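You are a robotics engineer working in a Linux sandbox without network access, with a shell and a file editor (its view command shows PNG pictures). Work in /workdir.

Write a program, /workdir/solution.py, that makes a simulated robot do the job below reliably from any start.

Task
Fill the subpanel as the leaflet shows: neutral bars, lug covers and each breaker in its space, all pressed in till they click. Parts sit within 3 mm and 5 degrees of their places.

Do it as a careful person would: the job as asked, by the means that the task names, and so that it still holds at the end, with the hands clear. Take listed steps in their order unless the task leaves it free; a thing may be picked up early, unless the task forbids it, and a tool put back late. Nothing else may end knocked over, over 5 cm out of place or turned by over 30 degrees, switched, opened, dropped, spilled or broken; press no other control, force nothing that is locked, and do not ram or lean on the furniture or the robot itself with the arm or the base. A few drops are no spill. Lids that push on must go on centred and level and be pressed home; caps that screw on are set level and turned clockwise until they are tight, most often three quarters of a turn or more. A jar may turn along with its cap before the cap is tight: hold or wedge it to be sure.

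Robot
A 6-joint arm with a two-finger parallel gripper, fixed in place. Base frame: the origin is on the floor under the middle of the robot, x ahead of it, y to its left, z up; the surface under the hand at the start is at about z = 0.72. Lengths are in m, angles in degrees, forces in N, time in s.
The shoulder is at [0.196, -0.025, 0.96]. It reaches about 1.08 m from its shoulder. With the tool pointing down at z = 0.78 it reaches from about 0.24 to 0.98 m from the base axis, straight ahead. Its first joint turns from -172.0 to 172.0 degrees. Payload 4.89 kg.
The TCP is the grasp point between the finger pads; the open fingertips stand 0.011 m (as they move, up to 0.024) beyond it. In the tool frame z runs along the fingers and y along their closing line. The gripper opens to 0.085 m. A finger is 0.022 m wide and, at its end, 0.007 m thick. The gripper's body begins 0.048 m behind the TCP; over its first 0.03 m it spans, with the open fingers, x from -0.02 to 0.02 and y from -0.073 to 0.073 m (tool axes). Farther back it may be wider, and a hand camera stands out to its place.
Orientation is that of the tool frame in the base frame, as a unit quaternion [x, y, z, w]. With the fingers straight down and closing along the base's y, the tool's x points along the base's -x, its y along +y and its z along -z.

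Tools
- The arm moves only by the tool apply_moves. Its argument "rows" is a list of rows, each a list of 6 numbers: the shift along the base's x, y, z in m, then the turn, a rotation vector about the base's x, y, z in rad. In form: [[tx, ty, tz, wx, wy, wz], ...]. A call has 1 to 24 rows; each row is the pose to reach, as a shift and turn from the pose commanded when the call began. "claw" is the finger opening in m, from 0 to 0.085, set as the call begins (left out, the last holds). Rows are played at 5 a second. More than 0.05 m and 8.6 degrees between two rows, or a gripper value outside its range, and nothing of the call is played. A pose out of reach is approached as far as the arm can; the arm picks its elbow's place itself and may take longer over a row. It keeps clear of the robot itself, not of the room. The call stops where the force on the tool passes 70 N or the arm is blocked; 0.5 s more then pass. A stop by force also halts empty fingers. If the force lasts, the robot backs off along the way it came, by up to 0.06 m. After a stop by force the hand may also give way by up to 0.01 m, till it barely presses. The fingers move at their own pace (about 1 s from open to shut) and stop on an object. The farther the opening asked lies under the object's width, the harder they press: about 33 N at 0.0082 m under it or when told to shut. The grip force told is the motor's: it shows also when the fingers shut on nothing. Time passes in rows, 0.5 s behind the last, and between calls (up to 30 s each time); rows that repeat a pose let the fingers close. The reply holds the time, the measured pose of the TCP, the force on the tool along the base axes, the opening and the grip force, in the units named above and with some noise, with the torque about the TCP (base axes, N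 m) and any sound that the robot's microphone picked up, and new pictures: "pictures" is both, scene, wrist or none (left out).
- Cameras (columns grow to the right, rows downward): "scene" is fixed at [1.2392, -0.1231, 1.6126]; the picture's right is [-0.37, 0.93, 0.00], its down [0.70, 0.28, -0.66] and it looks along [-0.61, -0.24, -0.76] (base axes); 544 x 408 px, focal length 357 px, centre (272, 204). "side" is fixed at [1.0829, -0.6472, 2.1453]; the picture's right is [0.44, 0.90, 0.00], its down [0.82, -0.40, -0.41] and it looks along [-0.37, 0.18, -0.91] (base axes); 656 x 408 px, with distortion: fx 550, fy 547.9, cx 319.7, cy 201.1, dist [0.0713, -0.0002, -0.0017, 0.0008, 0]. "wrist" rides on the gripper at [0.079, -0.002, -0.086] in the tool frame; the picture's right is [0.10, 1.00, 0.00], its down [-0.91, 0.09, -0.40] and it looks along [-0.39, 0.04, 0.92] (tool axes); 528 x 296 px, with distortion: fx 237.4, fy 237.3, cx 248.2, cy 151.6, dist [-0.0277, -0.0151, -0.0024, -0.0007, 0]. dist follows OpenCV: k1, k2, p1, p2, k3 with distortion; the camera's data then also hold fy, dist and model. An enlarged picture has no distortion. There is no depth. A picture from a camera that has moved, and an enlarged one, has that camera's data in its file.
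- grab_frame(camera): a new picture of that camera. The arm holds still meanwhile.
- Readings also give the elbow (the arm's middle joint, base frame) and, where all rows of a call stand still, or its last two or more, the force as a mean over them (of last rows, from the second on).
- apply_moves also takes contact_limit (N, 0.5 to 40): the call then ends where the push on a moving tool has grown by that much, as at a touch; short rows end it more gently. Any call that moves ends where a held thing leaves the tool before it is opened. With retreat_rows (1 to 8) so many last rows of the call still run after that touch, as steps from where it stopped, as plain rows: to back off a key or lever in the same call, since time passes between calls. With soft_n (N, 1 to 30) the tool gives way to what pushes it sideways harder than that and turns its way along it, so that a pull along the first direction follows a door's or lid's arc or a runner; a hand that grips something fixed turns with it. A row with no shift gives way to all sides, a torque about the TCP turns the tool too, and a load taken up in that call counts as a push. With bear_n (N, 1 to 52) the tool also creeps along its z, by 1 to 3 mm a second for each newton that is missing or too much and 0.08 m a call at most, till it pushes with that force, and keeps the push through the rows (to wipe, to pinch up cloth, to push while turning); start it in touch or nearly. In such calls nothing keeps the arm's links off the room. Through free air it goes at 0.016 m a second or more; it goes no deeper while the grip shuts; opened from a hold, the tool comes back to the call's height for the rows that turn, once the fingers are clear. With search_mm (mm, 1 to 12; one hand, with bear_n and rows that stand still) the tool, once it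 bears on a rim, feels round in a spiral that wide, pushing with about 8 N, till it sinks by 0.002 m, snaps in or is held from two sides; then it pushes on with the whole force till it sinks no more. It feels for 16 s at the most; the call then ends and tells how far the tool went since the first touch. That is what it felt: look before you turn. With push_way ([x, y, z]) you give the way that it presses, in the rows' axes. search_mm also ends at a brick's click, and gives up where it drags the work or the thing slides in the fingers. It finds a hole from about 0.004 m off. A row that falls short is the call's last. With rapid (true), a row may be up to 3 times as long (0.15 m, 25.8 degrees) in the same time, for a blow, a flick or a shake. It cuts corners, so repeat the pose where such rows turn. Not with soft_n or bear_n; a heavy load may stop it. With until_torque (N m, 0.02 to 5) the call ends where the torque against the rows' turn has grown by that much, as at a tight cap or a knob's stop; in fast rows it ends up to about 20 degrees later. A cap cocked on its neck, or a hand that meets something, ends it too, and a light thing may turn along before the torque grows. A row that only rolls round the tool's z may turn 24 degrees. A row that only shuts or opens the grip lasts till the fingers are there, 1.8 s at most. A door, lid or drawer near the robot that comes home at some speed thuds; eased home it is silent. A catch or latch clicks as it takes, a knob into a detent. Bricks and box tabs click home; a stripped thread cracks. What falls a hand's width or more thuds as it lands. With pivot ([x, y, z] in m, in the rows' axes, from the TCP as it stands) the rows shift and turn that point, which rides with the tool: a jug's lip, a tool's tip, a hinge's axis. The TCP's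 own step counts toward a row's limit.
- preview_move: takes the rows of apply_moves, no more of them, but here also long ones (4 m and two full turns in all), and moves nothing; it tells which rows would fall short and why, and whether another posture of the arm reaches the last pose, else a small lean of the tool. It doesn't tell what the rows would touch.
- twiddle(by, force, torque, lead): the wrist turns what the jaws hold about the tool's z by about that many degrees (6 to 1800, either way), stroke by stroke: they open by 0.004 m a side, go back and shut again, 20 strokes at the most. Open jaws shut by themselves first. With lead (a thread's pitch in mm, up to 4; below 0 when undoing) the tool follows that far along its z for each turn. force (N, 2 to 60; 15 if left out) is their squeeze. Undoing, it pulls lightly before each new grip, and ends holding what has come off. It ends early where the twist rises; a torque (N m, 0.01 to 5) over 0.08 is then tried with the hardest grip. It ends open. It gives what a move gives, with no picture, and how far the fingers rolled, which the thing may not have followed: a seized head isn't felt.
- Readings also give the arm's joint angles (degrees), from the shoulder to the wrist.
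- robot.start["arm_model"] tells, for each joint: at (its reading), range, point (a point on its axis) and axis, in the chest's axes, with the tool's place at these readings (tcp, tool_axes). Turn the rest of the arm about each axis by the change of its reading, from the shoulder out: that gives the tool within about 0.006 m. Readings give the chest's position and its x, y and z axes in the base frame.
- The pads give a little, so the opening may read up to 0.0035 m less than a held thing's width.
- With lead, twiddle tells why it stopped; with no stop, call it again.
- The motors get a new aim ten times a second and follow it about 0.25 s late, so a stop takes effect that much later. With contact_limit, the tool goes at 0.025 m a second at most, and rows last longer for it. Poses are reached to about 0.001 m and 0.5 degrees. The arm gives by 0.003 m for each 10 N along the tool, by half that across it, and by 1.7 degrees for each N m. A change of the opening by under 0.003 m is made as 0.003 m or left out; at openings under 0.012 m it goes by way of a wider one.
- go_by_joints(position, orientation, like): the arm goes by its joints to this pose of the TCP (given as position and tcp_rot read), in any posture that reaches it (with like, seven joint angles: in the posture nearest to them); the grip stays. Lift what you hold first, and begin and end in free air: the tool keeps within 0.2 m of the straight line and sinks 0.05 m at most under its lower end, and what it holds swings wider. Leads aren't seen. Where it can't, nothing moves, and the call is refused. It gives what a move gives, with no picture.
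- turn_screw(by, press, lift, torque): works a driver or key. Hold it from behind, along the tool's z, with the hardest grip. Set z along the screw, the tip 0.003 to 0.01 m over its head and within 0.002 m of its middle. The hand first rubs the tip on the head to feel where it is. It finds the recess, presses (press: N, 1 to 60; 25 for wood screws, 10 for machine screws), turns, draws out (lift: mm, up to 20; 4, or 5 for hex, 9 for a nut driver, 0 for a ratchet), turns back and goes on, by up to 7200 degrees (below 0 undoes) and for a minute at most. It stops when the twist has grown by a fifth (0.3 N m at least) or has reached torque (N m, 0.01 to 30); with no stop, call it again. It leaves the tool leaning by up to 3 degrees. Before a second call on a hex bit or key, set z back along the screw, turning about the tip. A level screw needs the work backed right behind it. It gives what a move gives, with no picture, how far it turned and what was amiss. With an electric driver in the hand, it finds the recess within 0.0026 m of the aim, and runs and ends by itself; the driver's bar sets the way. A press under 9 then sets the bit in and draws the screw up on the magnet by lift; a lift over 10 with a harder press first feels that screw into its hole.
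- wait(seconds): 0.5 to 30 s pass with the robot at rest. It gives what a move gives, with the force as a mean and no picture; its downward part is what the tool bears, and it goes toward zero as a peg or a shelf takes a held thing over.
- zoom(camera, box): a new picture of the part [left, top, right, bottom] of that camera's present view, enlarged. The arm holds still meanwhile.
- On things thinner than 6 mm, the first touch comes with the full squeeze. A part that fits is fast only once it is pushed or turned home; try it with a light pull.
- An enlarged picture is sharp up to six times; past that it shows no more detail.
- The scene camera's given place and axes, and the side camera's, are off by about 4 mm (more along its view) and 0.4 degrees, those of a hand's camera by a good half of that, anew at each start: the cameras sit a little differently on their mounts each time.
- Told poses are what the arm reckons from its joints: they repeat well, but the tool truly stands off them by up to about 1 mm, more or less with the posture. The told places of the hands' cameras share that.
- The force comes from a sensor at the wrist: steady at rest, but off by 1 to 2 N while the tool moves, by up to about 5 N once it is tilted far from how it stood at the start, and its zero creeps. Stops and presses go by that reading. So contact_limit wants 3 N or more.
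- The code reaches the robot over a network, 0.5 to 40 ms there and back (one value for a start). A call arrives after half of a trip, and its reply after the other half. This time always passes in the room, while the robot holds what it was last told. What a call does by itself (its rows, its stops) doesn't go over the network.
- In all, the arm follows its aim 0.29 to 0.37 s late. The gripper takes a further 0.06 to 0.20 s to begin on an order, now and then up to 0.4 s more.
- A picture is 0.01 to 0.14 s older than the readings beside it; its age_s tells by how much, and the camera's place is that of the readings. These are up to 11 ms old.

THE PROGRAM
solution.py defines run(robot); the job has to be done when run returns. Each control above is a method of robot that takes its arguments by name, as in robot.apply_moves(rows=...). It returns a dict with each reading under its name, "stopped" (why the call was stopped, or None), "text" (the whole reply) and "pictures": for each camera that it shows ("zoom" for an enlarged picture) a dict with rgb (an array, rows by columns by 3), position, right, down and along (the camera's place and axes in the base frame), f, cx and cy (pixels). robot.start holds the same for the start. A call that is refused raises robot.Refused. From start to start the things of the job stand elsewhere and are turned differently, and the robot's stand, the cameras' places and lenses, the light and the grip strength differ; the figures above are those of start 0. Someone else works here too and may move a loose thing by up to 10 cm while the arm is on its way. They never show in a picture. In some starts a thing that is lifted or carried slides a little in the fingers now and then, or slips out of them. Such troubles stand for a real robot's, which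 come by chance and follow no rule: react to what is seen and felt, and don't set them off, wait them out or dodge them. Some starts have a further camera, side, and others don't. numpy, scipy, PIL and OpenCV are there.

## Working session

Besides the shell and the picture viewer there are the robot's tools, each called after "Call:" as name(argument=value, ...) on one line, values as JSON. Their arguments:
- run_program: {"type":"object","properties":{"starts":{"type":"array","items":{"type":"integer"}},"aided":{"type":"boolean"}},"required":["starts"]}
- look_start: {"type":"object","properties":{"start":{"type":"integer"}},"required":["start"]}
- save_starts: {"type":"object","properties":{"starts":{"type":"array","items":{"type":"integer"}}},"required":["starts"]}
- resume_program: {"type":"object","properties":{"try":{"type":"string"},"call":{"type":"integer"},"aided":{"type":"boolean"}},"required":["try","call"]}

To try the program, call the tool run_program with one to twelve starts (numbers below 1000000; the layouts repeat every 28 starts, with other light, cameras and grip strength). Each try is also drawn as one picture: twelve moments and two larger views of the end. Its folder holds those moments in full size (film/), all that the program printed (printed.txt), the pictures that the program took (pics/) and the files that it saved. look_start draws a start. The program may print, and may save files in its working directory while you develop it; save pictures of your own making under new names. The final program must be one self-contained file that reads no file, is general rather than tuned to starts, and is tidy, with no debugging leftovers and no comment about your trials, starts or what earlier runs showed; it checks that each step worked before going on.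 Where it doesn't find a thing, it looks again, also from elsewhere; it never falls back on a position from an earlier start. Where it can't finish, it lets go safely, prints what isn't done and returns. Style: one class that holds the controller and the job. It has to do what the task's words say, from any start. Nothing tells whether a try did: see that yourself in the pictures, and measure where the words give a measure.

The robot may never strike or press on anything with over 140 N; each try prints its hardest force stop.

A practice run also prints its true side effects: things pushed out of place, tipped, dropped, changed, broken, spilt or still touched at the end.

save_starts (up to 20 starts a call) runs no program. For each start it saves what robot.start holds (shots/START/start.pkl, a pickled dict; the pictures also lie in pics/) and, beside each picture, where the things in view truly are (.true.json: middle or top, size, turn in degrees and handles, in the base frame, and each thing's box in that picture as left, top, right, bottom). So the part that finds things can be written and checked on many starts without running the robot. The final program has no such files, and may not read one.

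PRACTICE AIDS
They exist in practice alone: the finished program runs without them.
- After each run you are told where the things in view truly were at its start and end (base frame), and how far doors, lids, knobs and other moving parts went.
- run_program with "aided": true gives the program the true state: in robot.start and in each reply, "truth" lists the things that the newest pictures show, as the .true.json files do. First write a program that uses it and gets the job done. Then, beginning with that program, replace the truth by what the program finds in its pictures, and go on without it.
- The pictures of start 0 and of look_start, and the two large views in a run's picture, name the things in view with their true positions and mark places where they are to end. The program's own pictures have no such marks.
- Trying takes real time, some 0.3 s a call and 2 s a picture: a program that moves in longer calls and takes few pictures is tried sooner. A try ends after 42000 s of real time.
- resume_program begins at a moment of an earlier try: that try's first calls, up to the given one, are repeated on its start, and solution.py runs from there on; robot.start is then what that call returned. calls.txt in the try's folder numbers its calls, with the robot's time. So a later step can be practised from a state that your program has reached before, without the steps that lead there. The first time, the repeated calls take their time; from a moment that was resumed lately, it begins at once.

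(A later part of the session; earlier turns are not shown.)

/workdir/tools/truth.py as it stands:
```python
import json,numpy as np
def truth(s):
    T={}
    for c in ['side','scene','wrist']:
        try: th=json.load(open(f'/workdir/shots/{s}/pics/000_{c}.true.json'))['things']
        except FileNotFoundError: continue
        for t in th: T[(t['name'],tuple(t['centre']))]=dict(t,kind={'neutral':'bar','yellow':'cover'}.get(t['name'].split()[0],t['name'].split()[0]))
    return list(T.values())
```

```bash
cd /workdir; cat dev/8_job.py
```

```text
    # ---- reading the leaflet and finding the parts

    def measure_leaflet(self):
        """Fits the pose of the leaflet, over whose upper edge the arm has to reach."""
        sheet, views = self.panel @ LEAFLET, []
        for x in (-0.08, 0.08):
            self.face(apply(sheet, [x, 0.16, 0]), unit(sheet[:3, 2] + 0.6 * Z + 2 * x * sheet[:3, 0]), 0.33,
                      (self.panel[:3, 1], -self.panel[:3, 1]))
            views += self.pictures("wrist", apply(sheet, corners(SHEET.bounds + [-0.02, 0.02])), MM)
        sheet = refine(SHEET, draw_in(SHEET, sheet, views, [], (8, 4, 2), LEVEL), views, (2, 1.5, 1.5), [], LEVEL)
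        if edge_support(SHEET, sheet, views)[0] < 0.3:
            raise RuntimeError("the leaflet does not fit its pictures")
        self.leaflet = sheet

    def read_leaflet(self):
        """Reads which part goes where from the leaflet's drawing of the full panel."""
        sheet, headings = self.leaflet, (self.panel[:3, 1], -self.panel[:3, 1])
        grid = plane_grid(sheet, np.arange(80, 220, 0.25) * MM, np.arange(12, 116, 0.25) * MM)
        for rise, distance in ((1.2, 0.24), (0.6, 0.28), (2.0, 0.2)):
            self.face(grid.mean((0, 1)), unit(sheet[:3, 2] + rise * Z), distance, headings)
            view, = self.pictures("wrist", grid.reshape(-1, 3))
            seats = seats_for(read_spaces(sample(view.log, project(view, grid))))
            if seats:
                self.seats = [Record(shape=self.shape(kind), pose=self.panel @ shift(np.array(place) * self.scale * MM),
                                     filled=False, clicked=False, tries=0) for kind, place in seats]
                self.grips = {kind: make_grips(self.shape(kind), self.bracket[:3, 3]) for kind in dict(seats)}
                return
        raise RuntimeError("the leaflet could not be read")

    def kinds(self):
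        return [self.shape(kind) for kind in self.grips]

    def missing(self, parts=None):
        """The shapes of whose size there are more empty seats than known parts."""
        def count(things, shape):
            return sum(np.allclose(thing.shape.bounds, shape.bounds) for thing in things)

        parts, empty = self.parts if parts is None else parts, [seat for seat in self.seats if not seat.filled]
        return [shape for shape in self.kinds() if count(parts, shape) < count(empty, shape)]

    def forget(self, part):
        self.parts = [other for other in self.parts if other is not part]

    def place_of(self, thing):
        """The middle of a thing in the panel's frame."""
        return apply(inverse(self.panel) @ thing.pose, thing.shape.centre)

    def look_from(self, slopes, middle, half, distance, grain=None):
        """Pictures of a box from several sides, with the edges of the panel and its parts marked as known."""
        views = [view for slope in slopes for view in self.look_over(np.array(middle), half, slope, distance, grain)]
        fixed = [Record(shape=self.shape("panel"), pose=self.panel)] + [seat for seat in self.seats if seat.filled]
        for view, thing in itertools.product(views, fixed):
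            strike_edges(view.fresh, view, thing, self.furniture()[1:])
        return views

    def check_part(self, part, views):
        """Measures a part anew in pictures, or forgets it if they do not show it."""
        views = views_of(views, apply(part.pose, part.shape.centre))
        if views:
            found = settle(alike(part.shape, self.kinds()), part.pose, views, self.palette, self.bodies(part))
            vars(part).update(vars(found))
            if not found.sure or sum(length(place - self.place_of(part)) < 8 * MM for place in self.mirages) > 1:
                self.forget(part)

    def inspect(self, part):
        """Looks at a part closely from three sides."""
        axes = (inverse(self.panel) @ part.pose)[:3, :3]
        along = unit(axes[:2, 2 if abs(axes[2, 2]) < 0.7 else 0])
        across = along[::-1] * [-1, 1] * np.sign(along[0])
        half = length(part.shape.bounds[:, 1] - part.shape.centre) + 5 * MM
        self.check_part(part, self.look_from((0.6 * along, 0.45 * across, -0.6 * along), self.place_of(part),
                                             (half, half, 0), 0.21))

    def take_stock(self, views, region, barred):
        """Brings what is known of the loose parts in a region of the table up to date."""
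        for part in self.parts:
            if part is not self.held and lies_over(self.place_of(part), region):
                self.check_part(part, views)
        if shapes := self.missing([part for part in self.parts if part.plain]):
            bodies = self.bodies()
            rough = guesses(shapes, views, self.palette, self.panel, region, self.things(), bodies, barred)
            found = find_parts(rough, shapes, views, self.palette, bodies)
            wanted = [shape.kind for shape in self.missing([part for part in self.parts + found if part.plain])]
            found = [part for part in found if part.plain or part.shape.kind in wanted]
            self.parts = self.parts + found
            for part in found:
                if not part.plain or part.pose[2, 2] < 0.999 or part.pose[2, 3] > self.panel[2, 3] + 5 * MM:
                    self.inspect(part)

    def survey(self):
        """Looks for the parts all over the table, round the panel."""
        self.parts, barred = [], [(self.panel, self.shape("panel").bounds[None])]
        for side in (1, -1):
            slopes = (0, 0), (-0.35 * side, 0.15), (0.15 * side, 0.4)
            views = [view for y in (-0.07, 0.19)
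                     for view in self.look_from(slopes, (side * 0.4, y, 0.01), (0.2, 0.15, 0), 0.38, 0.7 * MM)]
            xs = side * np.arange(0.25, 0.41, 0.02)
            grounds = dict(board=plane_grid(self.panel, xs, np.arange(-0.14, 0.15, 0.02)),
                           table=plane_grid(self.panel, 1.3 * xs, np.arange(0.2, 0.33, 0.02), -0.01))
            self.palette = make_palette(self.grey, **{name: median_tint(views, grid.reshape(-1, 3), self.bodies())
                                                      for name, grid in grounds.items()})
            self.take_stock(views, (sorted((side * 0.2, side * 0.59)), (-0.21, 0.33)), barred)
        if self.missing():
            views = [view for x in (-0.11, 0.11) for view in self.look_from(
                ((-0.3, -0.1), (0.3, -0.1)), (x, -0.165, 0.01), (0.15, 0.06, 0), 0.28, 0.7 * MM)]
            self.take_stock(views, ((-0.24, 0.24), (-0.21, -0.12)), barred)

    def search(self, place, half):
        """Looks anew at what lies round a place in the panel's frame."""
        views = self.look_from(((-0.35, 0), (0, 0.3), (0.35, 0), (0, -0.15)), (*place[:2], 0.01), (half, half, 0),
                               0.2 + half, 0.7 * MM)
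        region = np.clip(place[:2, None] + np.array([-1, 1]) * (half - 0.02), TABLE[:, :1], TABLE[:, 1:])
        self.take_stock(views, region, [])

    def search_everywhere(self):
        self.survey()
        for x, y in itertools.product((-0.12, 0.12, 0.34, -0.34, 0.5, -0.5), (-0.07, 0.1)):
            if self.missing():
                self.search(np.array([x, y]), 0.16)

    # ---- planning

    def way_out(self, tool, shape, pose, holding=True):
        """Poses from a grip on a part up along the pads, till hand and load are clear of all parts."""
        way, heights = unit(Z - tool[2, 1] * tool[:3, 1]), apply(pose, corners(shape.bounds))[:, 2]
        lowest = min(apply(tool, all_corners(self.hand(0.04)))[:, 2].min(), heights.min() if holding else np.inf)
        rise = max(self.panel[2, 3] + CRUISE, heights.max() + 12 * MM) - lowest
        return shift(np.outer(np.linspace(0, rise / way[2], 9), way)) @ tool

    def opening_at(self, take, pose, solids, margin):
        """The opening with which the hand gets at a part at that pose and away from it, or None."""
        shape = take.part.shape
        way, own = self.way_out(pose @ take.hold, shape, pose), make_solids([(pose, shape.boxes)])
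        if (box_gaps(way[:1], self.hand(take.width), solids, margin).min() < margin
                or self.arm_room(way[::2], solids).min() < min(margin, MM)):
            return None
        lifted = box_gaps(way @ inverse(take.hold), shape.boxes, solids, 0)
        if lifted[1:].min() < lifted[0] - 1.5 * MM:
            return None
        for opening in np.minimum(take.width + np.array([20, 12, 6]) * MM, OPEN):
            if (box_gaps(way, self.hand(opening, take.width), solids, margin).min() >= margin
                    and box_gaps(way[1:], self.hand(opening), own, MM).min() >= min(margin, MM)):
                return opening
        return None

    def reaching_costs(self, tools, solids):
        """What it costs to reach for a part so: more each time that it has failed."""
        misses = sum((angle_between(tools, miss) < 10) & (length(motion(miss, tools)[:, :3]) < 0.02)
                     for miss in self.misses)
        return self.arm_costs(tools, solids) + np.where(misses < 3, 2 * misses ** 2, np.inf)

    def takes(self, part, pose, costs, solids, margin, most=np.inf):
        """The ways to take a part that lies at a pose, the cheapest first and one of each family."""
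        grips, done = self.grips[part.shape.kind], set()
        tools = pose @ grips.holds
        costs = costs + np.where(abs(tools[:, 2, 1]) < 0.72, lean_cost(-tools[:, 2, 2], 80), np.inf)
        usable = np.flatnonzero(costs < most)
        if len(usable):
            costs[usable] += self.reaching_costs(tools[usable], solids)
        for index in np.argsort(costs)[:np.sum(costs < most)]:
            if grips.families[index] not in done:
                take = Record(part=part, hold=grips.holds[index], width=grips.widths[index],
                              resting=grips.resting[index])
                take.opening = self.opening_at(take, pose, solids, margin)
                if take.opening:
                    done.add(grips.families[index])
                    yield take

    def easiest(self, take, goals, solids, margin, most=np.inf, prices=0):
        """Those of the goals at which the part can be put down when held so, the easiest first."""
        costs = self.arm_costs(goals @ take.hold, solids)
        return (goals[index] for index in np.argsort(costs + prices)
                if costs[index] < most and self.opening_at(take, goals[index], solids, margin))

    def table_goals(self, part, up, shunned=None):
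        """Poses for a part on the bare table with that way up, and their prices.

        A spot is cheap if it is roomy, near the part, and far from the table's edges and from the shunned place.
        """
        cell, floor = 5 * MM, -BOARD_THICKNESS * self.scale * MM
        xs, ys = (np.arange(low + 0.025, high - 0.025, cell) for low, high in TABLE)
        free = height_map(self.bodies(part), self.panel, xs, ys) < floor + MM
        room = cv2.distanceTransform(np.pad(np.uint8(free), 1), cv2.DIST_L2, 5)[1:-1, 1:-1].ravel() * cell
        points, goals, prices = plane_grid(self.panel, xs, ys, floor).reshape(-1, 3), [], []
        costs = np.where(room > 0.04, 3 * length(points - part.pose[:3, 3]) - 40 * np.minimum(room, 0.08), np.inf)
        inland = np.minimum.outer(*(abs(axis[:, None] - ends).min(1) for axis, ends in zip((ys, xs), TABLE[::-1])))
        costs += 30 * np.maximum(0.15 - inland.ravel(), 0)
        if shunned is not None:
            costs += 50 * np.maximum(0.3 - length(points - apply(self.panel, shunned)), 0)
        while len(goals) < 10 and np.isfinite(costs).any():
            goals.append(resting_poses(part.shape, up, points[costs.argmin()]))
            prices.append(np.full(len(goals[-1]), costs.min()))
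            costs[length(points - points[costs.argmin()]) < 0.06] = np.inf
        return np.concatenate(goals), np.concatenate(prices)

    def seating_costs(self, seat, solids):
        """For each grip, what it costs to put a part into a seat with it."""
        grips = self.grips[seat.shape.kind]
        costs, usable = grips.seating.copy(), np.isfinite(grips.seating)
        costs[usable] += np.min([self.arm_costs(goal @ grips.holds[usable], solids) for goal in seat_poses(seat)], 0)
        return costs

    def can_carry(self, take, goal):
        shape = take.part.shape
        start, end = (self.way_out(pose @ take.hold, shape, pose)[-1] for pose in (take.part.pose, goal))
        load = [(np.eye(4), self.hand(take.width)), (inverse(take.hold), shape.boxes)]
        return self.route(start, end, load, self.no_go(take.part)) is not None

    def to_seat(self, part, seat, margin):
        """A move that takes a part straight into its seat, or None."""
        solids = make_solids(self.bodies(part))
        for take in self.takes(part, part.pose, self.seating_costs(seat, solids), solids, margin):
            for room in (5 * MM, 0.8 * MM):
                for goal in self.easiest(take, seat_poses(seat), solids, room):
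                    if self.can_carry(take, goal):
                        return lambda: self.pick(take) and self.insert(goal, seat)
        return None

    def seat_for(self, part):
        return min((seat for seat in self.seats if seat.shape is part.shape), key=lambda seat: seat.filled)

    def leads_on(self, part, pose):
        """Whether a part could go on toward its seat from another pose."""
        before, part.pose = part.pose, pose
        try:
            return self.onward(part, self.seat_for(part), 2.5 * MM, None) is not None
        finally:
            part.pose = before

    def to_table(self, part, turns, margin, shunned):
        """A move that sets a part down where it needs that many more turns and can be taken for them, or None."""
        grips, needed = self.grips[part.shape.kind], turns_needed(part.shape.kind)
        solids, gain = make_solids(self.bodies(part)), shunned is not None or turns < turns_left(part)
        sequels = (self.seating_costs(self.seat_for(part), solids),
                   grips.resting[:, needed < turns].min(1, initial=np.inf))
        ups = np.flatnonzero(needed == turns)
        for take in self.takes(part, part.pose, grips.resting[:, ups].min(1), solids, margin):
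            up = ups[take.resting[ups].argmin()]
            goals, prices = self.table_goals(part, up, shunned)
            goals = list(itertools.islice(self.easiest(take, goals, solids, 1.5 * MM, 3, prices), 40))
            for sequel in sequels:
                most = 6 + np.min(sequel + lean_cost(-grips.holds[:, :3, 2] @ UPS[up], 80),
                                  where=grips.floors[:, up] > 2.5 * MM, initial=np.inf)
                good = (goal for goal in goals if next(self.takes(part, goal, sequel, solids, 2.5 * MM, most), None))
                for goal in itertools.islice(good, 4):
                    if self.can_carry(take, goal) and (gain or self.leads_on(part, goal)):
                        return lambda: self.pick(take) and self.set_down(goal)
        return None

    def touches(self, part, opening, solids):
        """Costs, tool poses and openings with a fingertip well within a part's top, the cheapest first."""
        shape, up = part.shape, UPS[way_up(part.pose)]
        tops, (holds, costs) = shape.skin[shape.normals @ up > 0.9], fingertip_holds(opening)
        tops = tops[tops @ up > np.max(tops @ up) - 2 * MM]
        for aside in UPS[UPS @ up == 0]:
            tops = tops[inside(tops + 3.5 * MM * aside - 2.5 * MM * up, shape.boxes) | (shape.kind not in POLES)]
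        tops = apply(part.pose, tops)
        tools = (shift(tops)[:, None] @ holds).reshape(-1, 4, 4)
        costs = np.add.outer(150 * length(tops - tops.mean(0)), costs).ravel() + self.reaching_costs(tools, solids)
        order, hand = np.argsort(costs)[:np.isfinite(costs).sum()], self.hand(opening)
        for some in np.array_split(order, 1 + len(order) // 200):
            clear = box_gaps(shift(2 * MM * Z) @ tools[some], hand, make_solids([(part.pose, shape.boxes)]), MM) > 0
            for index in some[clear & (box_gaps(tools[some], hand, solids, 3 * MM) >= 3 * MM)]:
                yield costs[index], tools[index], opening

    def to_open_ground(self, part):
        """A move that drags a low part by a fingertip to where it can be gripped, or None."""
        shape, up, solids = part.shape, UPS[way_up(part.pose)], make_solids(self.bodies(part))
        resting = self.grips[shape.kind].resting.min(1)

        def can_grip(pose):
            return any(self.takes(part, pose, resting, solids, 2.5 * MM, resting.min() + 16))

        if np.ptp(corners(shape.bounds) @ up) > 0.055 or can_grip(part.pose):
            return None
        touches = [each for opening in (OPEN, 0) for each in itertools.islice(self.touches(part, opening, solids), 40)]
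        touches.sort(key=lambda each: each[0])
        for distance, heading in itertools.product((0.04, 0.07, 0.11, 0.16), range(0, 360, 15)):
            way = distance * turn(Z, heading) @ X
            steps = shift(np.outer(np.linspace(0, 1, 9), way))
            gaps, end = box_gaps(shift(2 * MM * Z) @ steps @ part.pose, shape.boxes, solids, 0), steps[-1] @ part.pose
            on_table = lies_over(apply(inverse(self.panel) @ end, shape.centre), TABLE + [0.055, -0.055])
            if gaps.min() > gaps[0] - MM and on_table and can_grip(end):
                for _, touch, opening in touches:
                    sinking = shift(np.outer(np.linspace(0, -0.012, 9), Z)) @ steps @ touch
                    path = np.concatenate([steps @ touch, self.way_out(touch, shape, part.pose, holding=False)])
                    if (np.isfinite(self.arm_costs(np.concatenate([path, sinking]), solids)).all()
                            and box_gaps(path, self.hand(opening), solids, 3 * MM).min() >= 3 * MM):
                        return lambda: self.drag(part, touch, opening, way)
        return None

    def onward(self, part, seat, margin, shunned):
        """A move that takes a part into the seat or nearer to upright, or None."""
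        move = self.to_seat(part, seat, margin) if part.shape is seat.shape else None
        for turns in range(turns_left(part)):
            move = move or self.to_table(part, turns, margin, shunned)
        return move

    def best_move(self, parts, seat, shunned=None):
        """The best move with one of the parts: onward, or else to a better place; or None."""
        choices = list(itertools.product((2.5 * MM, MM), parts))
        moves = itertools.chain(
            (self.onward(part, seat, margin, shunned) for margin, part in choices),
            (self.to_table(part, turns_left(part), margin, shunned) for margin, part in choices),
            map(self.to_open_ground, parts),
            (self.to_table(part, turns, margin, shunned) for margin, part in choices
             for turns in range(turns_left(part) + 1, 3)))
        return next(filter(None, moves), None)

    def obstacle(self, part, seat):
        """The neighbour that keeps a part from being moved, or None."""
        parts = self.parts
        try:
            for other in sorted(parts, key=lambda other: length(self.place_of(other) - self.place_of(part)))[1:7]:
                self.forget(other)
                if self.best_move([part], seat):
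                    return other
            return None
        finally:
            self.parts = parts

    def next_move(self, seat):
        """The move to make for a seat: with a part that has fallen into the panel, one that fits, or its obstacle."""
        def effort(part):
            return turns_left(part) + length(self.place_of(part) - self.place_of(seat))

        strays = [part for part in self.parts if lies_over(self.place_of(part), self.shape("panel").bounds)]
        fitting = sorted((part for part in self.parts if part.shape is seat.shape), key=effort)
        for self.least_gap in (8 * MM, MM):
            move = self.best_move(strays, seat, np.zeros(3)) or self.best_move(fitting, seat)
            for part in fitting:
                if not move and (other := self.obstacle(part, seat)):
                    move = self.best_move([other], seat, self.place_of(part))
            if move:
                return move
        return None
```

```bash
cd /workdir; cat dev/9_job.py
```

```text
    # ---- handling the parts

    def holding_at(self, pose):
        """The tool's pose at which the held part has that pose."""
        return pose @ inverse(self.held.grip)

    def look_again(self, part):
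        place = self.place_of(part)
        self.inspect(part)
        if all(other is not part for other in self.parts):
            self.astray = place

    def approach(self, part, tool, opening):
        """Brings the hand over a part and tells whether that still lies where it was seen."""
        self.misses.append(tool)
        self.set_claw(opening)
        self.travel(self.way_out(tool, part.shape, part.pose, holding=False)[-1])
        before = part.pose
        views = self.pictures("wrist", apply(before, corners(part.shape.bounds + [-0.015, 0.015])))
        found = refit(part.shape, before, views, self.palette, self.bodies(part), FLAT * [4 * MM, 4 * MM, 0.1])
        same = found.support > 0.45 and (found.paint > 0.25 or turns_left(part) > 0)
        if same and apart(part.shape, found.pose, before) < 4 * MM:
            part.pose = found.pose
        elif not part.looked_twice:
            self.misses.pop()
            self.look_again(part)
            part.looked_twice = apart(part.shape, before, part.pose) < 2 * MM
            return False
        part.looked_twice, self.astray = False, self.place_of(part)
        return True

    def drag(self, part, touch, opening, way):
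        """Sets a fingertip on a part and draws it along."""
        hold = inverse(part.pose) @ touch
        if self.approach(part, touch, opening):
            if not self.slide(shift(-15 * MM * Z) @ part.pose @ hold, 4 * MM, contact_limit=5):
                raise RuntimeError("the fingertip did not meet the part")
            self.slide(shift(way) @ self.aim, max(length(way) / 20, 3 * MM), bear_n=9, push_way=[0, 0, -1])
            self.lift_clear()
            self.forget(part)
            self.astray += way @ self.panel[:3, :3]

    def pick(self, take):
        """Takes a part as planned; tells whether it was still in its place."""
        part = take.part
        if not self.approach(part, part.pose @ take.hold, take.opening):
            return False
        tool = part.pose @ take.hold
        if self.slide(tool, contact_limit=7) and length(motion(self.tool, tool)[:3]) > 3 * MM:
            raise RuntimeError("the fingers met something on their way to the part")
        self.set_claw(0)
        if self.reading["width"] < 5 * MM:
            self.mirages.append(self.place_of(part))
        if abs(self.reading["width"] - take.width) > 3 * MM:
            self.set_claw(take.opening)
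            raise RuntimeError("the fingers did not close on the part")
        self.held, self.astray, part.grip, part.width = part, None, inverse(take.hold), take.width
        self.slide(self.way_out(tool, part.shape, part.pose)[-1], 0.01)
        self.measure_grip()
        self.misses.pop()
        return True

    def measure_grip(self):
        """Measures how the held part sits between the pads."""
        part, tool = self.held, self.tool
        pose = tool @ part.grip
        freedom = np.kron(np.eye(2), tool[:3, :3])[:, [0, 2, 4, 1, 5]] * [0.7 * MM, 2 * MM, 0.025, 0.7 * MM, 0.01]
        views = self.pictures("wrist", apply(pose, corners(part.shape.bounds + [-0.01, 0.01])))
        found = refit(part.shape, pose, views, self.palette, self.bodies(), freedom)
        if found.support < 0.4 or abs(self.reading["width"] - part.width) > 3 * MM:
            raise RuntimeError("the part does not sit in the fingers as it should")
        part.grip = inverse(tool) @ found.pose

    def carry(self, goal, stops=()):
        """Brings the held part over a goal."""
        self.travel(self.way_out(self.holding_at(goal), self.held.shape, goal)[-1], stops)
        self.measure_grip()

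    def lane_to(self, goal):
        """Tool poses that lead the held part toward a seat along the open middle of the panel."""
        (here, _, _), (x, y, _) = apply(inverse(self.panel), [self.tool[:3, 3], goal[:3, 3]])
        fixed = [(self.panel, self.shape("panel"))] + [(seat.pose, seat.shape) for seat in self.seats if seat.filled]
        rise = max(pose[2, 3] + shape.bounds[2, 1] for pose, shape in fixed) + ROOMY - goal[2, 3]
        ways = np.array([(np.clip(here, -0.28, 0.28) - x, -y, rise), (0, -y, rise)])
        return shift(ways @ self.panel[:3, :3].T) @ self.holding_at(goal)

    def opening_for(self, goal):
        """The opening with which the held part can be let go just over a goal."""
        take = Record(part=self.held, hold=inverse(self.held.grip), width=self.held.width)
        solids = make_solids(self.bodies())
        for margin in (3 * MM, MM, -0.5 * MM):
            if opening := self.opening_at(take, shift(2.5 * MM * Z) @ goal, solids, margin):
                return opening
        raise RuntimeError("held so, the part cannot be put there")

    def let_go(self, opening):
        part = self.held
        part.pose, self.held = self.tool @ part.grip, None
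        self.set_claw(opening)
        self.slide(self.way_out(self.tool, part.shape, part.pose, holding=False)[-1], 0.01)

    def set_down(self, goal):
        """Puts the held part on the table."""
        part = self.held
        self.carry(goal)
        opening, tool = self.opening_for(goal), self.holding_at(goal)
        if self.obstructed(shift(8 * MM * Z) @ tool):
            self.astray = apply(inverse(self.panel), goal[:3, 3])
            raise RuntimeError("something lies where the part was to be set down")
        self.slide(shift(-6 * MM * Z) @ tool, MM, contact_limit=4)
        self.let_go(opening)
        part.pose = goal

    def put_away(self):
        """Lowers a part, however it is held, onto a free spot of the table."""
        part, solids, hand = self.held, make_solids(self.bodies()), self.hand(OPEN, 0)
        part.pose = self.tool @ part.grip
        goals, prices = self.table_goals(part, (UPS @ part.grip[2, :3]).argmin(), self.astray)
        tools = np.concatenate([self.holding_at(goals), goals @ frame(goals[0, :3, :3].T @ DOWN)])
        floor = self.panel[2, 3] - BOARD_THICKNESS * self.scale * MM
        tools[:, 2, 3] += floor + 3 * MM - apply(tools, all_corners(hand))[..., 2].min(1)
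        costs = np.r_[prices, prices + 20] + self.arm_costs(tools, solids)
        costs[box_gaps(tools, hand, solids) < 2 * MM] = np.inf
        for tool in tools[np.argsort(costs)[:min(np.isfinite(costs).sum(), 60):3]]:
            above = shift(0.15 * Z) @ tool
            if self.route(self.tool, above, self.load(), self.no_go()) is not None:
                self.travel(above)
                self.obstructed(tool)
                self.slide(self.tool)
                self.let_go(self.reading["width"] + 25 * MM)
                return self.look_again(part)
        raise RuntimeError("there is no room to put the part down")

    def sight_seat(self, goal):
        """A goal in the panel, corrected by a picture of the panel around it."""
        views = self.pictures("wrist", apply(goal, corners([(-0.09, 0.09), (-0.09, 0.09), (0, 0)])), 0.45 * MM)
        others = [(thing.pose, thing.shape.boxes + [-MM, MM]) for thing in self.things()]
        others.append((self.tool @ self.held.grip, self.held.shape.bounds[None] + [-2 * MM, 2 * MM]))
        panel = refine(self.shape("panel"), self.panel, views, (2, 1.5, 1, 1, 0.7, 0.7), others, LEVEL)
        seen = panel @ inverse(self.panel) @ goal
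        seen[2, 3] = goal[2, 3]
        return seen if apart(self.held.shape, seen, goal) < 2 * MM else goal

    @contextlib.contextmanager
    def jolt_allowed(self):
        """A stop is no failure if it comes from the jolt with which a part clicks home."""
        try:
            yield
        except RuntimeError:
            if not self.caught:
                raise

    def press(self, home, most, unloaded):
        """Pushes down ever harder toward the tool's pose home, then eases off.

        Tells whether a click was heard, or the push reached its most with the tool at home.
        """
        start, firm = self.tool, False
        while not (self.caught or firm) and length(motion(self.aim, self.tool)[:3]) < 0.045:
            left = motion(self.tool, home)
            if left[2] > 3 * MM or length(left[:2]) > 3.5 * MM:
                break
            step = np.r_[0.15 * MM * (self.force - unloaded)[:2], -2 * MM, 0.7 * motion(self.tool, start)[3:]]
            with self.jolt_allowed():
                self.command([step] * 3)
            firm = (self.force - unloaded)[2] > most
        with self.jolt_allowed():
            self.slide(self.tool)
        return self.caught or (firm and self.tool[2, 3] < home[2, 3] + 2 * MM)

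    def insert(self, goal, seat):
        """Lowers the held part into its seat, feeling round if it meets the rim, and presses it in.

        A bar or a cover would slide in the fingers under the full push: it may have to be pressed again.
        """
        part, breaker = self.held, seat.shape.kind in POLES
        entry = ENTRIES["breaker" if breaker else seat.shape.kind] * seat.shape.size
        gate, aside = shift((entry + 4 * MM) * Z), shift(3 * MM * breaker * self.panel[:3, 0])
        self.carry(aside @ goal, self.lane_to(aside @ goal))
        self.opening_for(goal)
        self.slide(self.way_out(self.holding_at(aside @ goal), part.shape, goal)[-1])
        self.astray = self.place_of(seat)
        if self.obstructed(self.holding_at(gate @ aside @ goal)):
            raise RuntimeError("something lies over the seat")
        goal, self.caught = self.sight_seat(goal), False
        for offset in np.array([(0, 0), (0, 0), (0.8, 0), (0, 1), (0, -1), (-0.8, 0)]) * MM:
            self.measure_grip()
            opening, home = self.opening_for(goal), self.holding_at(goal @ shift([*offset, 0]))
            self.slide(gate @ home)
            unloaded = self.force
            self.slide(shift(-2 * MM * Z) @ home, 1.5 * MM, contact_limit=5)
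            if self.tool[2, 3] - home[2, 3] < entry - 1.4 * MM:
                if self.press(home, 58 if breaker else 27, unloaded) or not breaker:
                    break
            self.slide(shift((entry + 4 * MM + home[2, 3] - self.tool[2, 3]) * Z) @ self.tool)
        else:
            raise RuntimeError("the part does not go into its seat")
        seat.filled, seat.clicked, self.astray = True, self.caught or breaker, None
        self.forget(part)
        self.let_go(opening)

    def press_home(self, seat):
        """Presses a part that sits in its seat: a breaker held by its head, the others with the shut fingertips."""
        shape, solids = seat.shape, make_solids(self.bodies(seat))
        if shape.kind in POLES:
            width, costs = np.ptp(shape.boxes[1, 1]), 0
            holds = frame(turn(Z, [0, 180]) @ DOWN, (shape.boxes[1, 2, 0] + MM + fingertip(width)) * Z)
            opening, beyond = width + 8 * MM, 0
        else:
            holds, costs = fingertip_holds(0)
            holds, opening, beyond = shift(shape.bounds[2, 1] * Z) @ holds, 0, 3 * MM
        tools = seat.pose @ holds
        blocked = box_gaps(tools, self.hand(opening), solids) < 0.5 * MM
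        home = tools[np.argmin(3 * costs + self.arm_costs(tools, solids) + 100 * blocked)]
        above = self.way_out(home, shape, seat.pose, holding=False)[-1]
        self.set_claw(opening)
        self.travel(above)
        unloaded, self.caught = self.force, False
        self.slide(shift(-beyond * Z) @ home, 3 * MM, contact_limit=5)
        if opening:
            self.set_claw(0)
        seat.filled = seat.clicked = self.press(home, 56, unloaded)
        if not seat.filled:
            self.astray = self.place_of(seat)
        if opening:
            self.set_claw(opening)
        self.slide(above)

    def check_seats(self):
        """Looks whether each part sits in its place; one that does not seem to has to be pressed again."""
        views = [view for x in (-0.09, 0.09) for slope in ((-0.3, -0.15), (0.3, 0.1))
                 for view in self.look_over(np.array([x, 0, 0.06]), (0.11, 0.12, 0), slope, 0.27, 0.6 * MM)]
        for seat in self.seats:
            if seat.filled:
                near = views_of(views, apply(seat.pose, seat.shape.centre))
                pose = refine(seat.shape, seat.pose, near, (3, 2, 1.5, 1, 1), self.bodies(seat), LEVEL)
                found = sighting(seat.shape, pose, near, self.palette, self.bodies(seat))
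                seat.clicked &= found.sure and apart(seat.shape, pose, seat.pose) < 3 * MM

    # ---- the whole job

    def lift_clear(self):
        """Lifts the hand over all parts: straight up, or else slanting toward the panel."""
        for slant in (0, 0, 0.03, 0.08):
            tool = self.tool
            lowest = min(apply(tool @ pose, all_corners(boxes))[:, 2].min() for pose, boxes in self.load())
            height = lowest - self.panel[2, 3]
            rise = max(CRUISE + 0.025 - height, 0.015 * (height < 0.2)) * Z
            with contextlib.suppress(RuntimeError):
                self.slide(shift(rise + slant * unit(motion(tool, self.panel)[:3] * [1, 1, 0])) @ tool, 0.01)
                return

    def attempt(self, step, *arguments):
        """Takes a step and tells whether it worked. If not, lifts the hand and notes if it has lost its part."""
        try:
            step(*arguments)
            return True
        except (RuntimeError, self.robot.Refused) as error:
            print(f"Trying again: {error}")
        place = apply(inverse(self.panel), self.tool[:3, 3])
        self.lift_clear()
        if self.held and self.reading["width"] < 5 * MM:
            self.forget(self.held)
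            self.held, self.astray = None, place
        return False

    def advance(self, seat):
        """Takes the next step toward filling a seat."""
        if self.held:
            self.put_away()
        elif self.astray is not None:
            place, self.astray = self.astray, None
            self.search(place, 0.16)
            if self.missing():
                self.search_everywhere()
        elif seat.filled:
            self.press_home(seat)
        elif move := self.next_move(seat):
            move()
        else:
            seat.tries += MOST_TRIES // 2
            self.search_everywhere()

    def fill_seats(self):
        """Works on the seats in the leaflet's order."""
        for seat in self.seats:
            seat.tries = 0
        while seat := next((seat for seat in self.seats if not seat.clicked and seat.tries < MOST_TRIES), None):
            seat.tries += 1
            self.attempt(self.advance, seat)

    def withdraw(self):
        """Lets go of what is still held and takes the hand away from the work."""
        if self.held:
            self.put_away()
        self.face(self.panel[:3, 3], Z, 0.38)

    def work(self):
        """Does the job; gives a list of what is not done."""
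        if not self.sight_panel():
            return ["everything: the panel was not found"]
        for step in (self.measure_panel, self.measure_leaflet, self.read_leaflet, self.search_everywhere):
            if not any(self.attempt(step) for _ in range(3)):
                return [f"everything: {step.__name__.replace('_', ' ')} failed"]
        for _ in range(3):
            self.fill_seats()
            if self.attempt(self.check_seats) and all(seat.clicked for seat in self.seats):
                break
        undone = [f"part {number} of the leaflet ({seat.shape.kind}) is not pressed into its place"
                  for number, seat in enumerate(self.seats, 1) if not seat.clicked]
        if not any(self.attempt(self.withdraw) for _ in range(3)):
            undone.append("the hand is not clear")
        return undone


def run(robot):
    for item in Job(robot).work():
        print(f"Not done: {item}")
```

```bash
cd /workdir; cat dev/3_vision.py; cat tools/dv.py
```

```text
# ---------------------------------------------------------------- pictures

def make_view(picture, camera=None):
    """A picture without distortion, with its camera's pose and the maps that the fitting uses."""
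    rgb = np.asarray(picture["rgb"], np.float32)
    axes = np.array([picture["right"], picture["down"], picture["along"]]).T
    return Record(log=np.log(cv2.GaussianBlur(rgb, (0, 0), 0.7) + 25),
                  pose=frame(spin(spin_of(axes)), picture["position"]), camera=camera, f=picture["f"],
                  centre=np.array([picture["cx"], picture["cy"]]) - 0.5,
                  extent=np.array(rgb.shape[1::-1]), blinds=[], maps={}, fresh=np.ones(rgb.shape[:2], np.float32))


def project(view, points):
    local = (points - view.pose[:3, 3]) @ view.pose[:3, :3]
    return view.centre + view.f * local[..., :2] / np.maximum(local[..., 2:], 0.01)


def in_picture(view, pixels, border=3):
    return ((pixels > border) & (pixels < view.extent - 1 - border)).all(-1)


def pixels_per_metre(view, point):
    return view.f / max((point - view.pose[:3, 3]) @ view.pose[:3, 2], 0.05)


def sample(image, pixels):
    grid = np.asarray(pixels, np.float32).reshape(-1, pixels.shape[-2], 2)
    values = cv2.remap(image, grid, None, cv2.INTER_LINEAR, borderMode=cv2.BORDER_REPLICATE)
    return values.reshape(pixels.shape[:-1] + image.shape[2:])


def plane_grid(pose, xs, ys, height=0.0):
    """The points of a grid on a plane of the pose, by rows of y."""
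    x, y = np.meshgrid(xs, ys)
    return apply(pose, np.stack([x, y, np.full_like(x, height)], -1))


def in_sight(view, points, others=(), border=3):
    """Which points lie in the picture, with neither the hand nor another body in front of them."""
    seen, eye = in_picture(view, project(view, points), border), view.pose[:3, 3]
    if not seen.any():
        return seen
    middle = points[seen].mean(0)
    reach, ray = length(points[seen] - middle).max(), eye - middle
    for pose, boxes in itertools.chain(view.blinds, others):
        offsets = apply(pose, boxes.mean(2)) - middle
        along = np.clip(offsets @ ray / (ray @ ray), 0, 1)
        near = length(offsets - along[:, None] * ray) < reach + length(np.diff(boxes)[..., 0]) / 2
        if near.any():
            back = inverse(pose)
            seen[seen] = ~hidden(apply(back, points[seen]), apply(back, eye), boxes[near])
    return seen


def seen_edges(view, shape, pose, others=()):
    eye = apply(inverse(pose), view.pose[:3, 3])
    seen = in_sight(view, apply(pose, shape.edges), others)
    seen &= abs(np.sum(unit(eye - shape.edges) * shape.ways, 1)) < 0.96
    seen[seen] = ~hidden(shape.edges[seen], eye, shape.boxes, 0.15 * MM)
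    return np.flatnonzero(seen)


def seen_skin(view, shape, pose, others=()):
    eye = apply(inverse(pose), view.pose[:3, 3])
    seen = np.sum(unit(eye - shape.skin) * shape.normals, 1) > 0.25
    seen[seen] = in_sight(view, apply(pose, shape.skin[seen]), others)
    seen[seen] = ~hidden(shape.skin[seen], eye, shape.boxes, 0.15 * MM)
    return np.flatnonzero(seen)


def edge_pixels(view, shape, pose, chosen):
    """The chosen edge points in the base frame and in the picture, and the edges' normals there."""
    points = apply(pose, shape.edges[chosen])
    pixels = project(view, points)
    along = unit(project(view, points + MM * shape.ways[chosen] @ pose[:3, :3].T) - pixels)
    return points, pixels, along[:, ::-1] * [1, -1]


def nearest_edges(view, pixels, normals, reach):
    """How far along each normal the likeliest edge lies, in pixels, and how clear it is (0 to 1)."""
    steps = np.arange(-reach - 1.5, reach + 1.6, 0.5)
    line = pixels[:, None] + steps[:, None] * normals[:, None]
    aside = (normals[:, ::-1] * [1.5, -1.5])[:, None]
    profile = (sample(view.log, line - aside) + sample(view.log, line) + sample(view.log, line + aside)) / 3
    slope = length(profile[:, 2:] - profile[:, :-2])
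    before, at, after, steps = slope[:, :-2], slope[:, 1:-1], slope[:, 2:], steps[2:-2]
    merit = ((at >= before) & (at > after)) * np.sqrt(np.minimum(at, 0.2)) * np.exp(-(steps / reach) ** 2)
    best = np.arange(len(pixels)), merit.argmax(1)
    bend = np.minimum(before[best] - 2 * at[best] + after[best], -1e-6)
    offsets = steps[best[1]] + np.clip(0.25 * (before[best] - after[best]) / bend, -0.5, 0.5)
    return offsets, (merit[best] > 0) * np.clip((at[best] - 0.02) / 0.08, 0, 1)


def strike_edges(mask, view, thing, others):
    """Clears a mask of the picture along the edges of a thing."""
    chosen = seen_edges(view, thing.shape, thing.pose, others)
    points, stretch = thing.shape.edges[chosen], 0.6 * thing.shape.step * thing.shape.ways[chosen]
    strokes = project(view, apply(thing.pose, np.stack([points - stretch, points + stretch], 1)))
    width = 3 + 1.5 * MM * min(pixels_per_metre(view, thing.pose[:3, 3]), view.f / 0.15)
    cv2.polylines(mask, list(np.rint(strokes).astype(np.int32)), False, 0, int(width))


def edge_field(image):
    """The edges of a picture as vectors at twice their normals' angle; a clear edge has length 1."""
    sharp = image - cv2.GaussianBlur(image, (0, 0), 3)
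    gx, gy = (cv2.Sobel(sharp, cv2.CV_32F, *order) / 8 for order in ((1, 0), (0, 1)))
    xx, yy, xy = (cv2.transform(product, np.ones((1, 3))) for product in (gx * gx, gy * gy, gx * gy))
    power = xx + yy
    return np.dstack([xx - yy, 2 * xy]) / (cv2.dilate(power, np.ones((5, 5))) + 0.03 ** 2)[..., None]


def doubled(normals):
    return np.stack([normals[..., 0] ** 2 - normals[..., 1] ** 2, 2 * normals[..., 0] * normals[..., 1]], -1)


def splat(spots, values, half, blur):
    """A square stencil that holds the values at the spots, which are given in cells from its middle."""
    bins = [np.arange(-half, half + 2) - 0.5] * 2
    stencil = np.histogram2d(spots[:, 1], spots[:, 0], bins, weights=values)[0]
    return cv2.GaussianBlur(stencil.astype(np.float32), (0, 0), blur)


def find_panel(view, shape, near, reach):
    """The best match of the panel's shades and edges around a point of the board: merit and pose."""
    cell, half = 4 * MM, 70
    xs, ys = (np.arange(-reach - half * cell, reach + half * cell, cell) + at for at in near[:2])
    middle, eye = near + PAN_TOP * shape.size * Z, view.pose[:3, 3]
    height, level = near[2], middle[2]
    pixels = project(view, plane_grid(np.eye(4), xs, ys, level))
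    flat = sample(cv2.GaussianBlur(view.log, (0, 0), 0.35 * cell * pixels_per_metre(view, middle)), pixels)
    grey, field = flat[..., 2].copy(), edge_field(flat) * in_picture(view, pixels)[..., None]
    usable = in_picture(view, pixels[half:-half, half:-half], 20)
    shades = np.select([shape.paints == "white", shape.paints == "steel"], [1.0, 0.6], 0.0)
    best = (-1.0, None)
    for yaws in (np.arange(0, 360, 3.0), np.arange(-3, 3.1, 0.5)):
        if best[1] is not None:
            middle, yaws = best[1][:3, 3], yaws + np.degrees(spin_of(best[1][:3, :3])[2])
        ray = eye - middle

        def cast(points):
            return (points[:, :2] - np.outer(points[:, 2], ray[:2] / ray[2])) / cell

        for rotation in turn(Z, yaws):
            pose, far = frame(rotation, (height - level) * Z), ray @ rotation
            facing = np.maximum(shape.normals @ unit(far), 0) * ~hidden(shape.skin, far, shape.boxes)
            weight, shade = (splat(cast(apply(pose, shape.skin)), w, half, 1.2) for w in (facing, facing * shades))
            match = cv2.matchTemplate(grey, shade / np.maximum(weight, 1e-6), cv2.TM_CCOEFF_NORMED,
                                      mask=(weight > 0.04).astype(np.float32))
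            seen = ~hidden(shape.edges, far, shape.boxes)
            ways = -doubled(unit(cast(shape.ways[seen] @ rotation.T))) / seen.sum()
            lines = np.dstack([splat(cast(apply(pose, shape.edges[seen])), w, half, 0.8) for w in ways.T])
            match = np.clip(np.nan_to_num(match), 0, 1) * cv2.matchTemplate(field, lines, cv2.TM_CCORR) * usable
            row, column = np.unravel_index(match.argmax(), match.shape)
            if match[row, column] > best[0]:
                best = match[row, column], frame(rotation, [xs[column + half], ys[row + half], height])
    return best


# ---------------------------------------------------------------- fitting

EDGE_DOUBT = 1.5 * MM


def blurred_field(view, blur):
    """The edge field, smoothed by about so many pixels."""
    level = int(np.clip(round(np.log2(blur)), 0, 4))
    if ("field", level) not in view.maps:
        if "field" not in view.maps:
            view.maps["field"] = edge_field(view.log)
        sigma = 2.0 ** level
        view.maps["field", level] = cv2.GaussianBlur(view.maps["field"], (0, 0), sigma) * np.float32(1.4 * sigma)
    return view.maps["field", level]


def climb(merit, pose, pivot, spread, rounds, count=160):
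    """Searches the poses around one for the highest merit, by drawing ever closer round the best."""
    random = np.random.default_rng(0)
    mean, cover = np.zeros(6), np.diag(np.square(spread) + 1e-12) if np.ndim(spread) == 1 else spread
    best = mean
    for _ in range(rounds):
        steps = mean + random.standard_normal((count, 6)) @ np.linalg.cholesky(cover).T
        steps[:2] = best, mean
        elite = steps[np.argsort(-merit(nudged(pose, steps, pivot)))[:count // 10]]
        cover = 0.25 * cover + 0.75 * (elite - mean).T @ (elite - mean) / len(elite)
        best, mean = elite[0], elite.mean(0)
    return nudged(pose, best, pivot)


def edge_merit(shape, pose, views, blur, others=(), most=120):
    """A function that rates stacks of poses near this one by how well their edges show."""
    terms = []
    for view in views:
        chosen = seen_edges(view, shape, pose, others)
        if len(chosen) > 5:
            stride = 1 + len(chosen) // most
            points, _, normals = edge_pixels(view, shape, pose, chosen[::stride])
            field = blurred_field(view, blur * pixels_per_metre(view, points.mean(0)))
            terms.append((view, field, shape.edges[chosen[::stride]], doubled(normals), stride))
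    total = max(1, sum(len(term[2]) * term[4] for term in terms))

    def merit(poses):
        rating = np.zeros(len(poses))
        for view, field, points, ways, weight in terms:
            match = np.sum(sample(field, project(view, apply(poses, points))) * ways, -1)
            rating += weight * np.minimum(match, 1).sum(-1)
        return rating / total
    return merit


def edge_equations(view, shape, pose, reach, others=()):
    """For each edge point in sight: where it is, which way and how far it should move, and a weight."""
    chosen = seen_edges(view, shape, pose, others)
    if len(chosen) < 3:
        return np.zeros((0, 3)), np.zeros((0, 3)), np.zeros(0), np.zeros(0)
    points, pixels, normals = edge_pixels(view, shape, pose, chosen)
    density = view.f / ((points - view.pose[:3, 3]) @ view.pose[:3, 2])
    span = max(2, round(reach * np.median(density)))
    offsets, clarity = nearest_edges(view, pixels, normals, span)
    ways = np.column_stack([normals, -np.sum(normals * (pixels - view.centre), 1) / view.f]) @ view.pose[:3, :3].T
    weights = clarity / (1 + (offsets / (0.3 * span)) ** 2) / (1 + (1.5 / MM / density) ** 2)
    return points, ways, offsets / density, weights


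def refine(shape, pose, views, reaches, others=(), freedom=np.eye(6), expected=None):
    """Draws a pose onto the edges in the pictures; freedom's columns are the motions allowed.

    With an expected pose, their lengths tell how far from it the thing is likely to be.
    """
    middle = shift(shape.centre)
    for reach in reaches:
        pivot = apply(pose, shape.centre)
        points, ways, gaps, weights = map(np.concatenate, zip(*(
            edge_equations(view, shape, pose, reach * MM, others) for view in views)))
        rows = np.hstack([ways, np.cross(points - pivot, ways)]) @ freedom
        normal = rows.T * weights @ rows + freedom.T @ np.diag([0.3] * 3 + [0.3 * 0.02 ** 2] * 3) @ freedom
        right = rows.T @ (weights * gaps)
        if expected is not None:
            normal += EDGE_DOUBT ** 2 * np.eye(len(right))
            right += EDGE_DOUBT ** 2 * np.linalg.pinv(freedom) @ motion(pose @ middle, expected @ middle)
        pose = nudged(pose, freedom @ np.linalg.solve(normal, right), pivot)
    return pose


def edge_support(shape, pose, views, others=()):
    """The share of the edges in sight that the pictures show in their place, and their number.

    Where a picture's edges are known to belong to something else, they count neither way.
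    """
    found = []
    for view in views:
        chosen = seen_edges(view, shape, pose, others)
        if len(chosen) >= 3:
            points, pixels, normals = edge_pixels(view, shape, pose, chosen)
            slack = np.hypot(0.8, 0.6 * MM * pixels_per_metre(view, points.mean(0)))
            offsets, clarity = nearest_edges(view, pixels, normals, max(2, round(1.5 * slack)))
            field = sample(blurred_field(view, 1), pixels + offsets[:, None] * normals)
            aligned = np.sum(unit(field) * doubled(normals), 1) > 0.7
            shown = aligned * np.minimum(2 * clarity, 1) * np.exp(-(offsets / slack) ** 4)
            found.append(shown[sample(view.fresh, pixels) > 0.5])
    found = np.concatenate(found) if found else np.zeros(0)
    return found.sum() / max(len(found), 1), len(found)


def adjust(pose, scale, views, reaches, mount, height=None):
    """Fits the panel's pose and scale, and the camera's error on its mount, to pictures of the panel.

    height is the panel's height where that is known by touch.
    """
    doubt = np.array([0.02, 0.02, 0.02 if height is None else 1e-6, 0.1, 0.05] + [0.0015] * 3 + [0.0025] * 3)
    for reach in reaches:
        shape, normal, right = make_shape("panel", scale), np.diag((2 * MM / doubt) ** 2), np.zeros(11)
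        right[2] = 0 if height is None else normal[2, 2] * (height - pose[2, 3])
        right[5:] = -normal[5:, 5:] @ np.r_[mount[:3, 3], spin_of(mount[:3, :3])]
        for view in views:
            points, ways, gaps, weights = edge_equations(view, shape, pose, reach * MM)
            arms, axes = points - pose[:3, 3], view.pose[:3, :3]
            rows = np.column_stack([ways, np.cross(arms, ways)[:, 2], np.sum(arms * ways, 1),
                                    -ways @ axes, -np.cross(points - view.pose[:3, 3], ways) @ axes])
            normal, right = normal + rows.T * weights @ rows, right + rows.T @ (weights * gaps)
        step = np.linalg.solve(normal, right)
        pose, scale = nudged(pose, np.r_[step[:3], 0, 0, step[3]], pose[:3, 3]), scale * (1 + step[4])
        change = frame(spin(step[8:]), step[5:8])
        mount = mount @ change
        for view in views:
            view.pose = view.pose @ change
    return pose, scale, mount
"""dev helpers: load recorded views, draw overlays"""
import pickle,sys,time
sys.path.insert(0,'/workdir/dev');sys.path.insert(0,'/workdir/tools')
from lib import *
from truth import truth
from mont import mont
np.set_printoptions(precision=2,suppress=True,linewidth=200)
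def raw(run):
    out=[]
    with open(f'/workdir/runs/{run}/views.pkl','rb') as f:
        while True:
            try: out.append(pickle.load(f))
            except Exception: return out
def state(run): return pickle.load(open(f'/workdir/runs/{run}/state.pkl','rb'))
def toview(d,mounts=None):
    rgb=cv2.imdecode(d['png'],1); T=d['told']
    v=make_view(dict(rgb=rgb,right=T[:3,0],down=T[:3,1],along=T[:3,2],position=T[:3,3],f=d['f'],cx=d['centre'][0]+.5,cy=d['centre'][1]+.5),d['camera'])
    if mounts: v.pose=v.pose@mounts[d['camera']]
    v.rgb=np.float32(rgb); v.blinds=d["blinds"]; v.tag=d['tag']; v.tool=d['tool']; v.width=d['width']
    return v
def draw(v,items,g=.75,z=1,others=()):
    im=(255*(v.rgb[...,::-1]/255)**g).astype(np.uint8).copy()
    if z!=1: im=cv2.resize(im,None,fx=z,fy=z,interpolation=cv2.INTER_CUBIC)
    for it in items:
        sh,P=it[:2]; col=it[2] if len(it)>2 else (0,255,0)
        c=seen_edges(v,sh,P,others)
        for p in (project(v,apply(P,sh.edges[c]))+.5)*z-.5: cv2.circle(im,(int(p[0]*8),int(p[1]*8)),5,col,-1,cv2.LINE_AA,3)
    return im
def save(ims,cols,scale=1,name='a'): cv2.imwrite(f'/workdir/view/{name}.png',mont(ims,cols,scale))
SURVEYS=(4,5,8,9,12,15,21,23,24,27)
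def survey(s,tags=('survey','front')):
    r=f'011_start{s}'; S=state(r); S['panel']=shift(S['scale']*MM*Z)@S['panel']
    return S,[toview(d,S['mounts']) for d in raw(r) if d['tag'].startswith(tags)]
def stops(V): return [list(g) for _,g in itertools.groupby(V,lambda v:tuple(np.round(v.tool[:3,3],2)))]
def ortho(W,P,xs,ys,h=0):
    G=plane_grid(P,xs,ys,h); out=np.zeros(G.shape,np.float32)
    for v in W:
        p=project(v,G); m=in_picture(v,p); out[m]=sample(v.rgb,p)[m]
    return out
def job(S):
    j=Job(Record(start=S['start'],Refused=KeyError))
    for k,v in S.items():
        if k!='start': setattr(j,k,v)
    return j
def palette(s,j,V):
    _,P=survey(s,('panel',)); sh=j.shape('panel'); B=j.bodies()
    grey=median_tint(P,apply(j.panel,sh.skin[(sh.paints=='steel')&(sh.skin[:,2]<.005)&(sh.normals[:,2]>.9)]),B)
    xs=np.r_[np.arange(.25,.41,.02),-np.arange(.25,.41,.02)]
    return make_palette(grey,board=median_tint(V,plane_grid(j.panel,xs,np.arange(-.14,.15,.02)).reshape(-1,3),B),table=median_tint(V,plane_grid(j.panel,xs*1.3,np.arange(.2,.33,.02),-.013).reshape(-1,3),B))
def crops(V,sh,P,n=4,size=.06,px=260,over=True,g=.75):
    c=apply(P,sh.centre); out=[]
    W=sorted([v for v in V if in_picture(v,project(v,c),25)],key=lambda v:-np.min(np.r_[project(v,c),v.extent-project(v,c)]))
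    W=[min(T,key=W.index) for T in stops([v for v in V if any(v is w for w in W)])] if 0 else W
    for v in W[:n]:
        r=size*pixels_per_metre(v,c); m=project(v,c); z=px/2/r
        im=cv2.warpAffine((255*(v.rgb[...,::-1]/255)**g).astype(np.uint8),np.array([[z,0,px/2-z*m[0]],[0,z,px/2-z*m[1]]]),(px,px),flags=cv2.INTER_CUBIC)
        if over:
            for p in (project(v,apply(P,sh.edges[seen_edges(v,sh,P)]))-m)*z+px/2: cv2.circle(im,(int(p[0]*8),int(p[1]*8)),4,(0,255,0),-1,cv2.LINE_AA,3)
        out.append(im)
    return out+[np.zeros((px,px,3),np.uint8)]*(n-len(out))
def stream(run,name):
    out=[]
    with open(f'/workdir/runs/{run}/{name}.pkl','rb') as f:
        while True:
            try: out.append(pickle.load(f))
            except Exception: return out
def at_call(run,c):
    """the job as at the first snapshot from call c on"""
    d=next(d for d in stream(run,'snaps') if d['call']>=c); j=job(state(run)); j.reading=d['reading']; j.shapes={}
    j.parts=[Record(shape=j.shape(k),pose=P,looked_twice=False,plain=True) for k,P in d['parts']]
    for s,(f,k) in zip(j.seats,d['seats']): s.filled,s.clicked,s.shape=f,k,j.shape(s.shape.kind)
    j.grips={k:make_grips(j.shape(k),j.bracket[:3,3]) for k in {s.shape.kind:0 for s in j.seats}}; j.snap=d
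    return j
def fit_pics(run,idx,z=1):
    R=raw(run); j=job(state(run)); F={f['views'][0]:f for f in stream(run,'fits') if f['views']}
    return [draw(toview(R[i],j.mounts),[(j.shape(F[i]['kind']),F[i]['found'])] if i in F else [],z=z) for i in idx]
def some(run,a,b):
    out=[]
    with open(f'/workdir/runs/{run}/views.pkl','rb') as f:
        for i in range(b):
            d=pickle.load(f)
            if i>=a: out.append(d)
    return out
```

```bash
cd /workdir; python3 tools/lg.py 023_start72 | cut -c1-220 | head -70
```

```text
023_start72 {119/77 survey 16/16} ba^2@-26,11L15w11>SL15 {127/79 ERR row 18: SLIP; the commanded pose is now the measured on [<lambda> insert carry travel] [-88 -84 113]} {147/90 search 16/16} ba^1@28,9L15w17 {154/91 ERR
```

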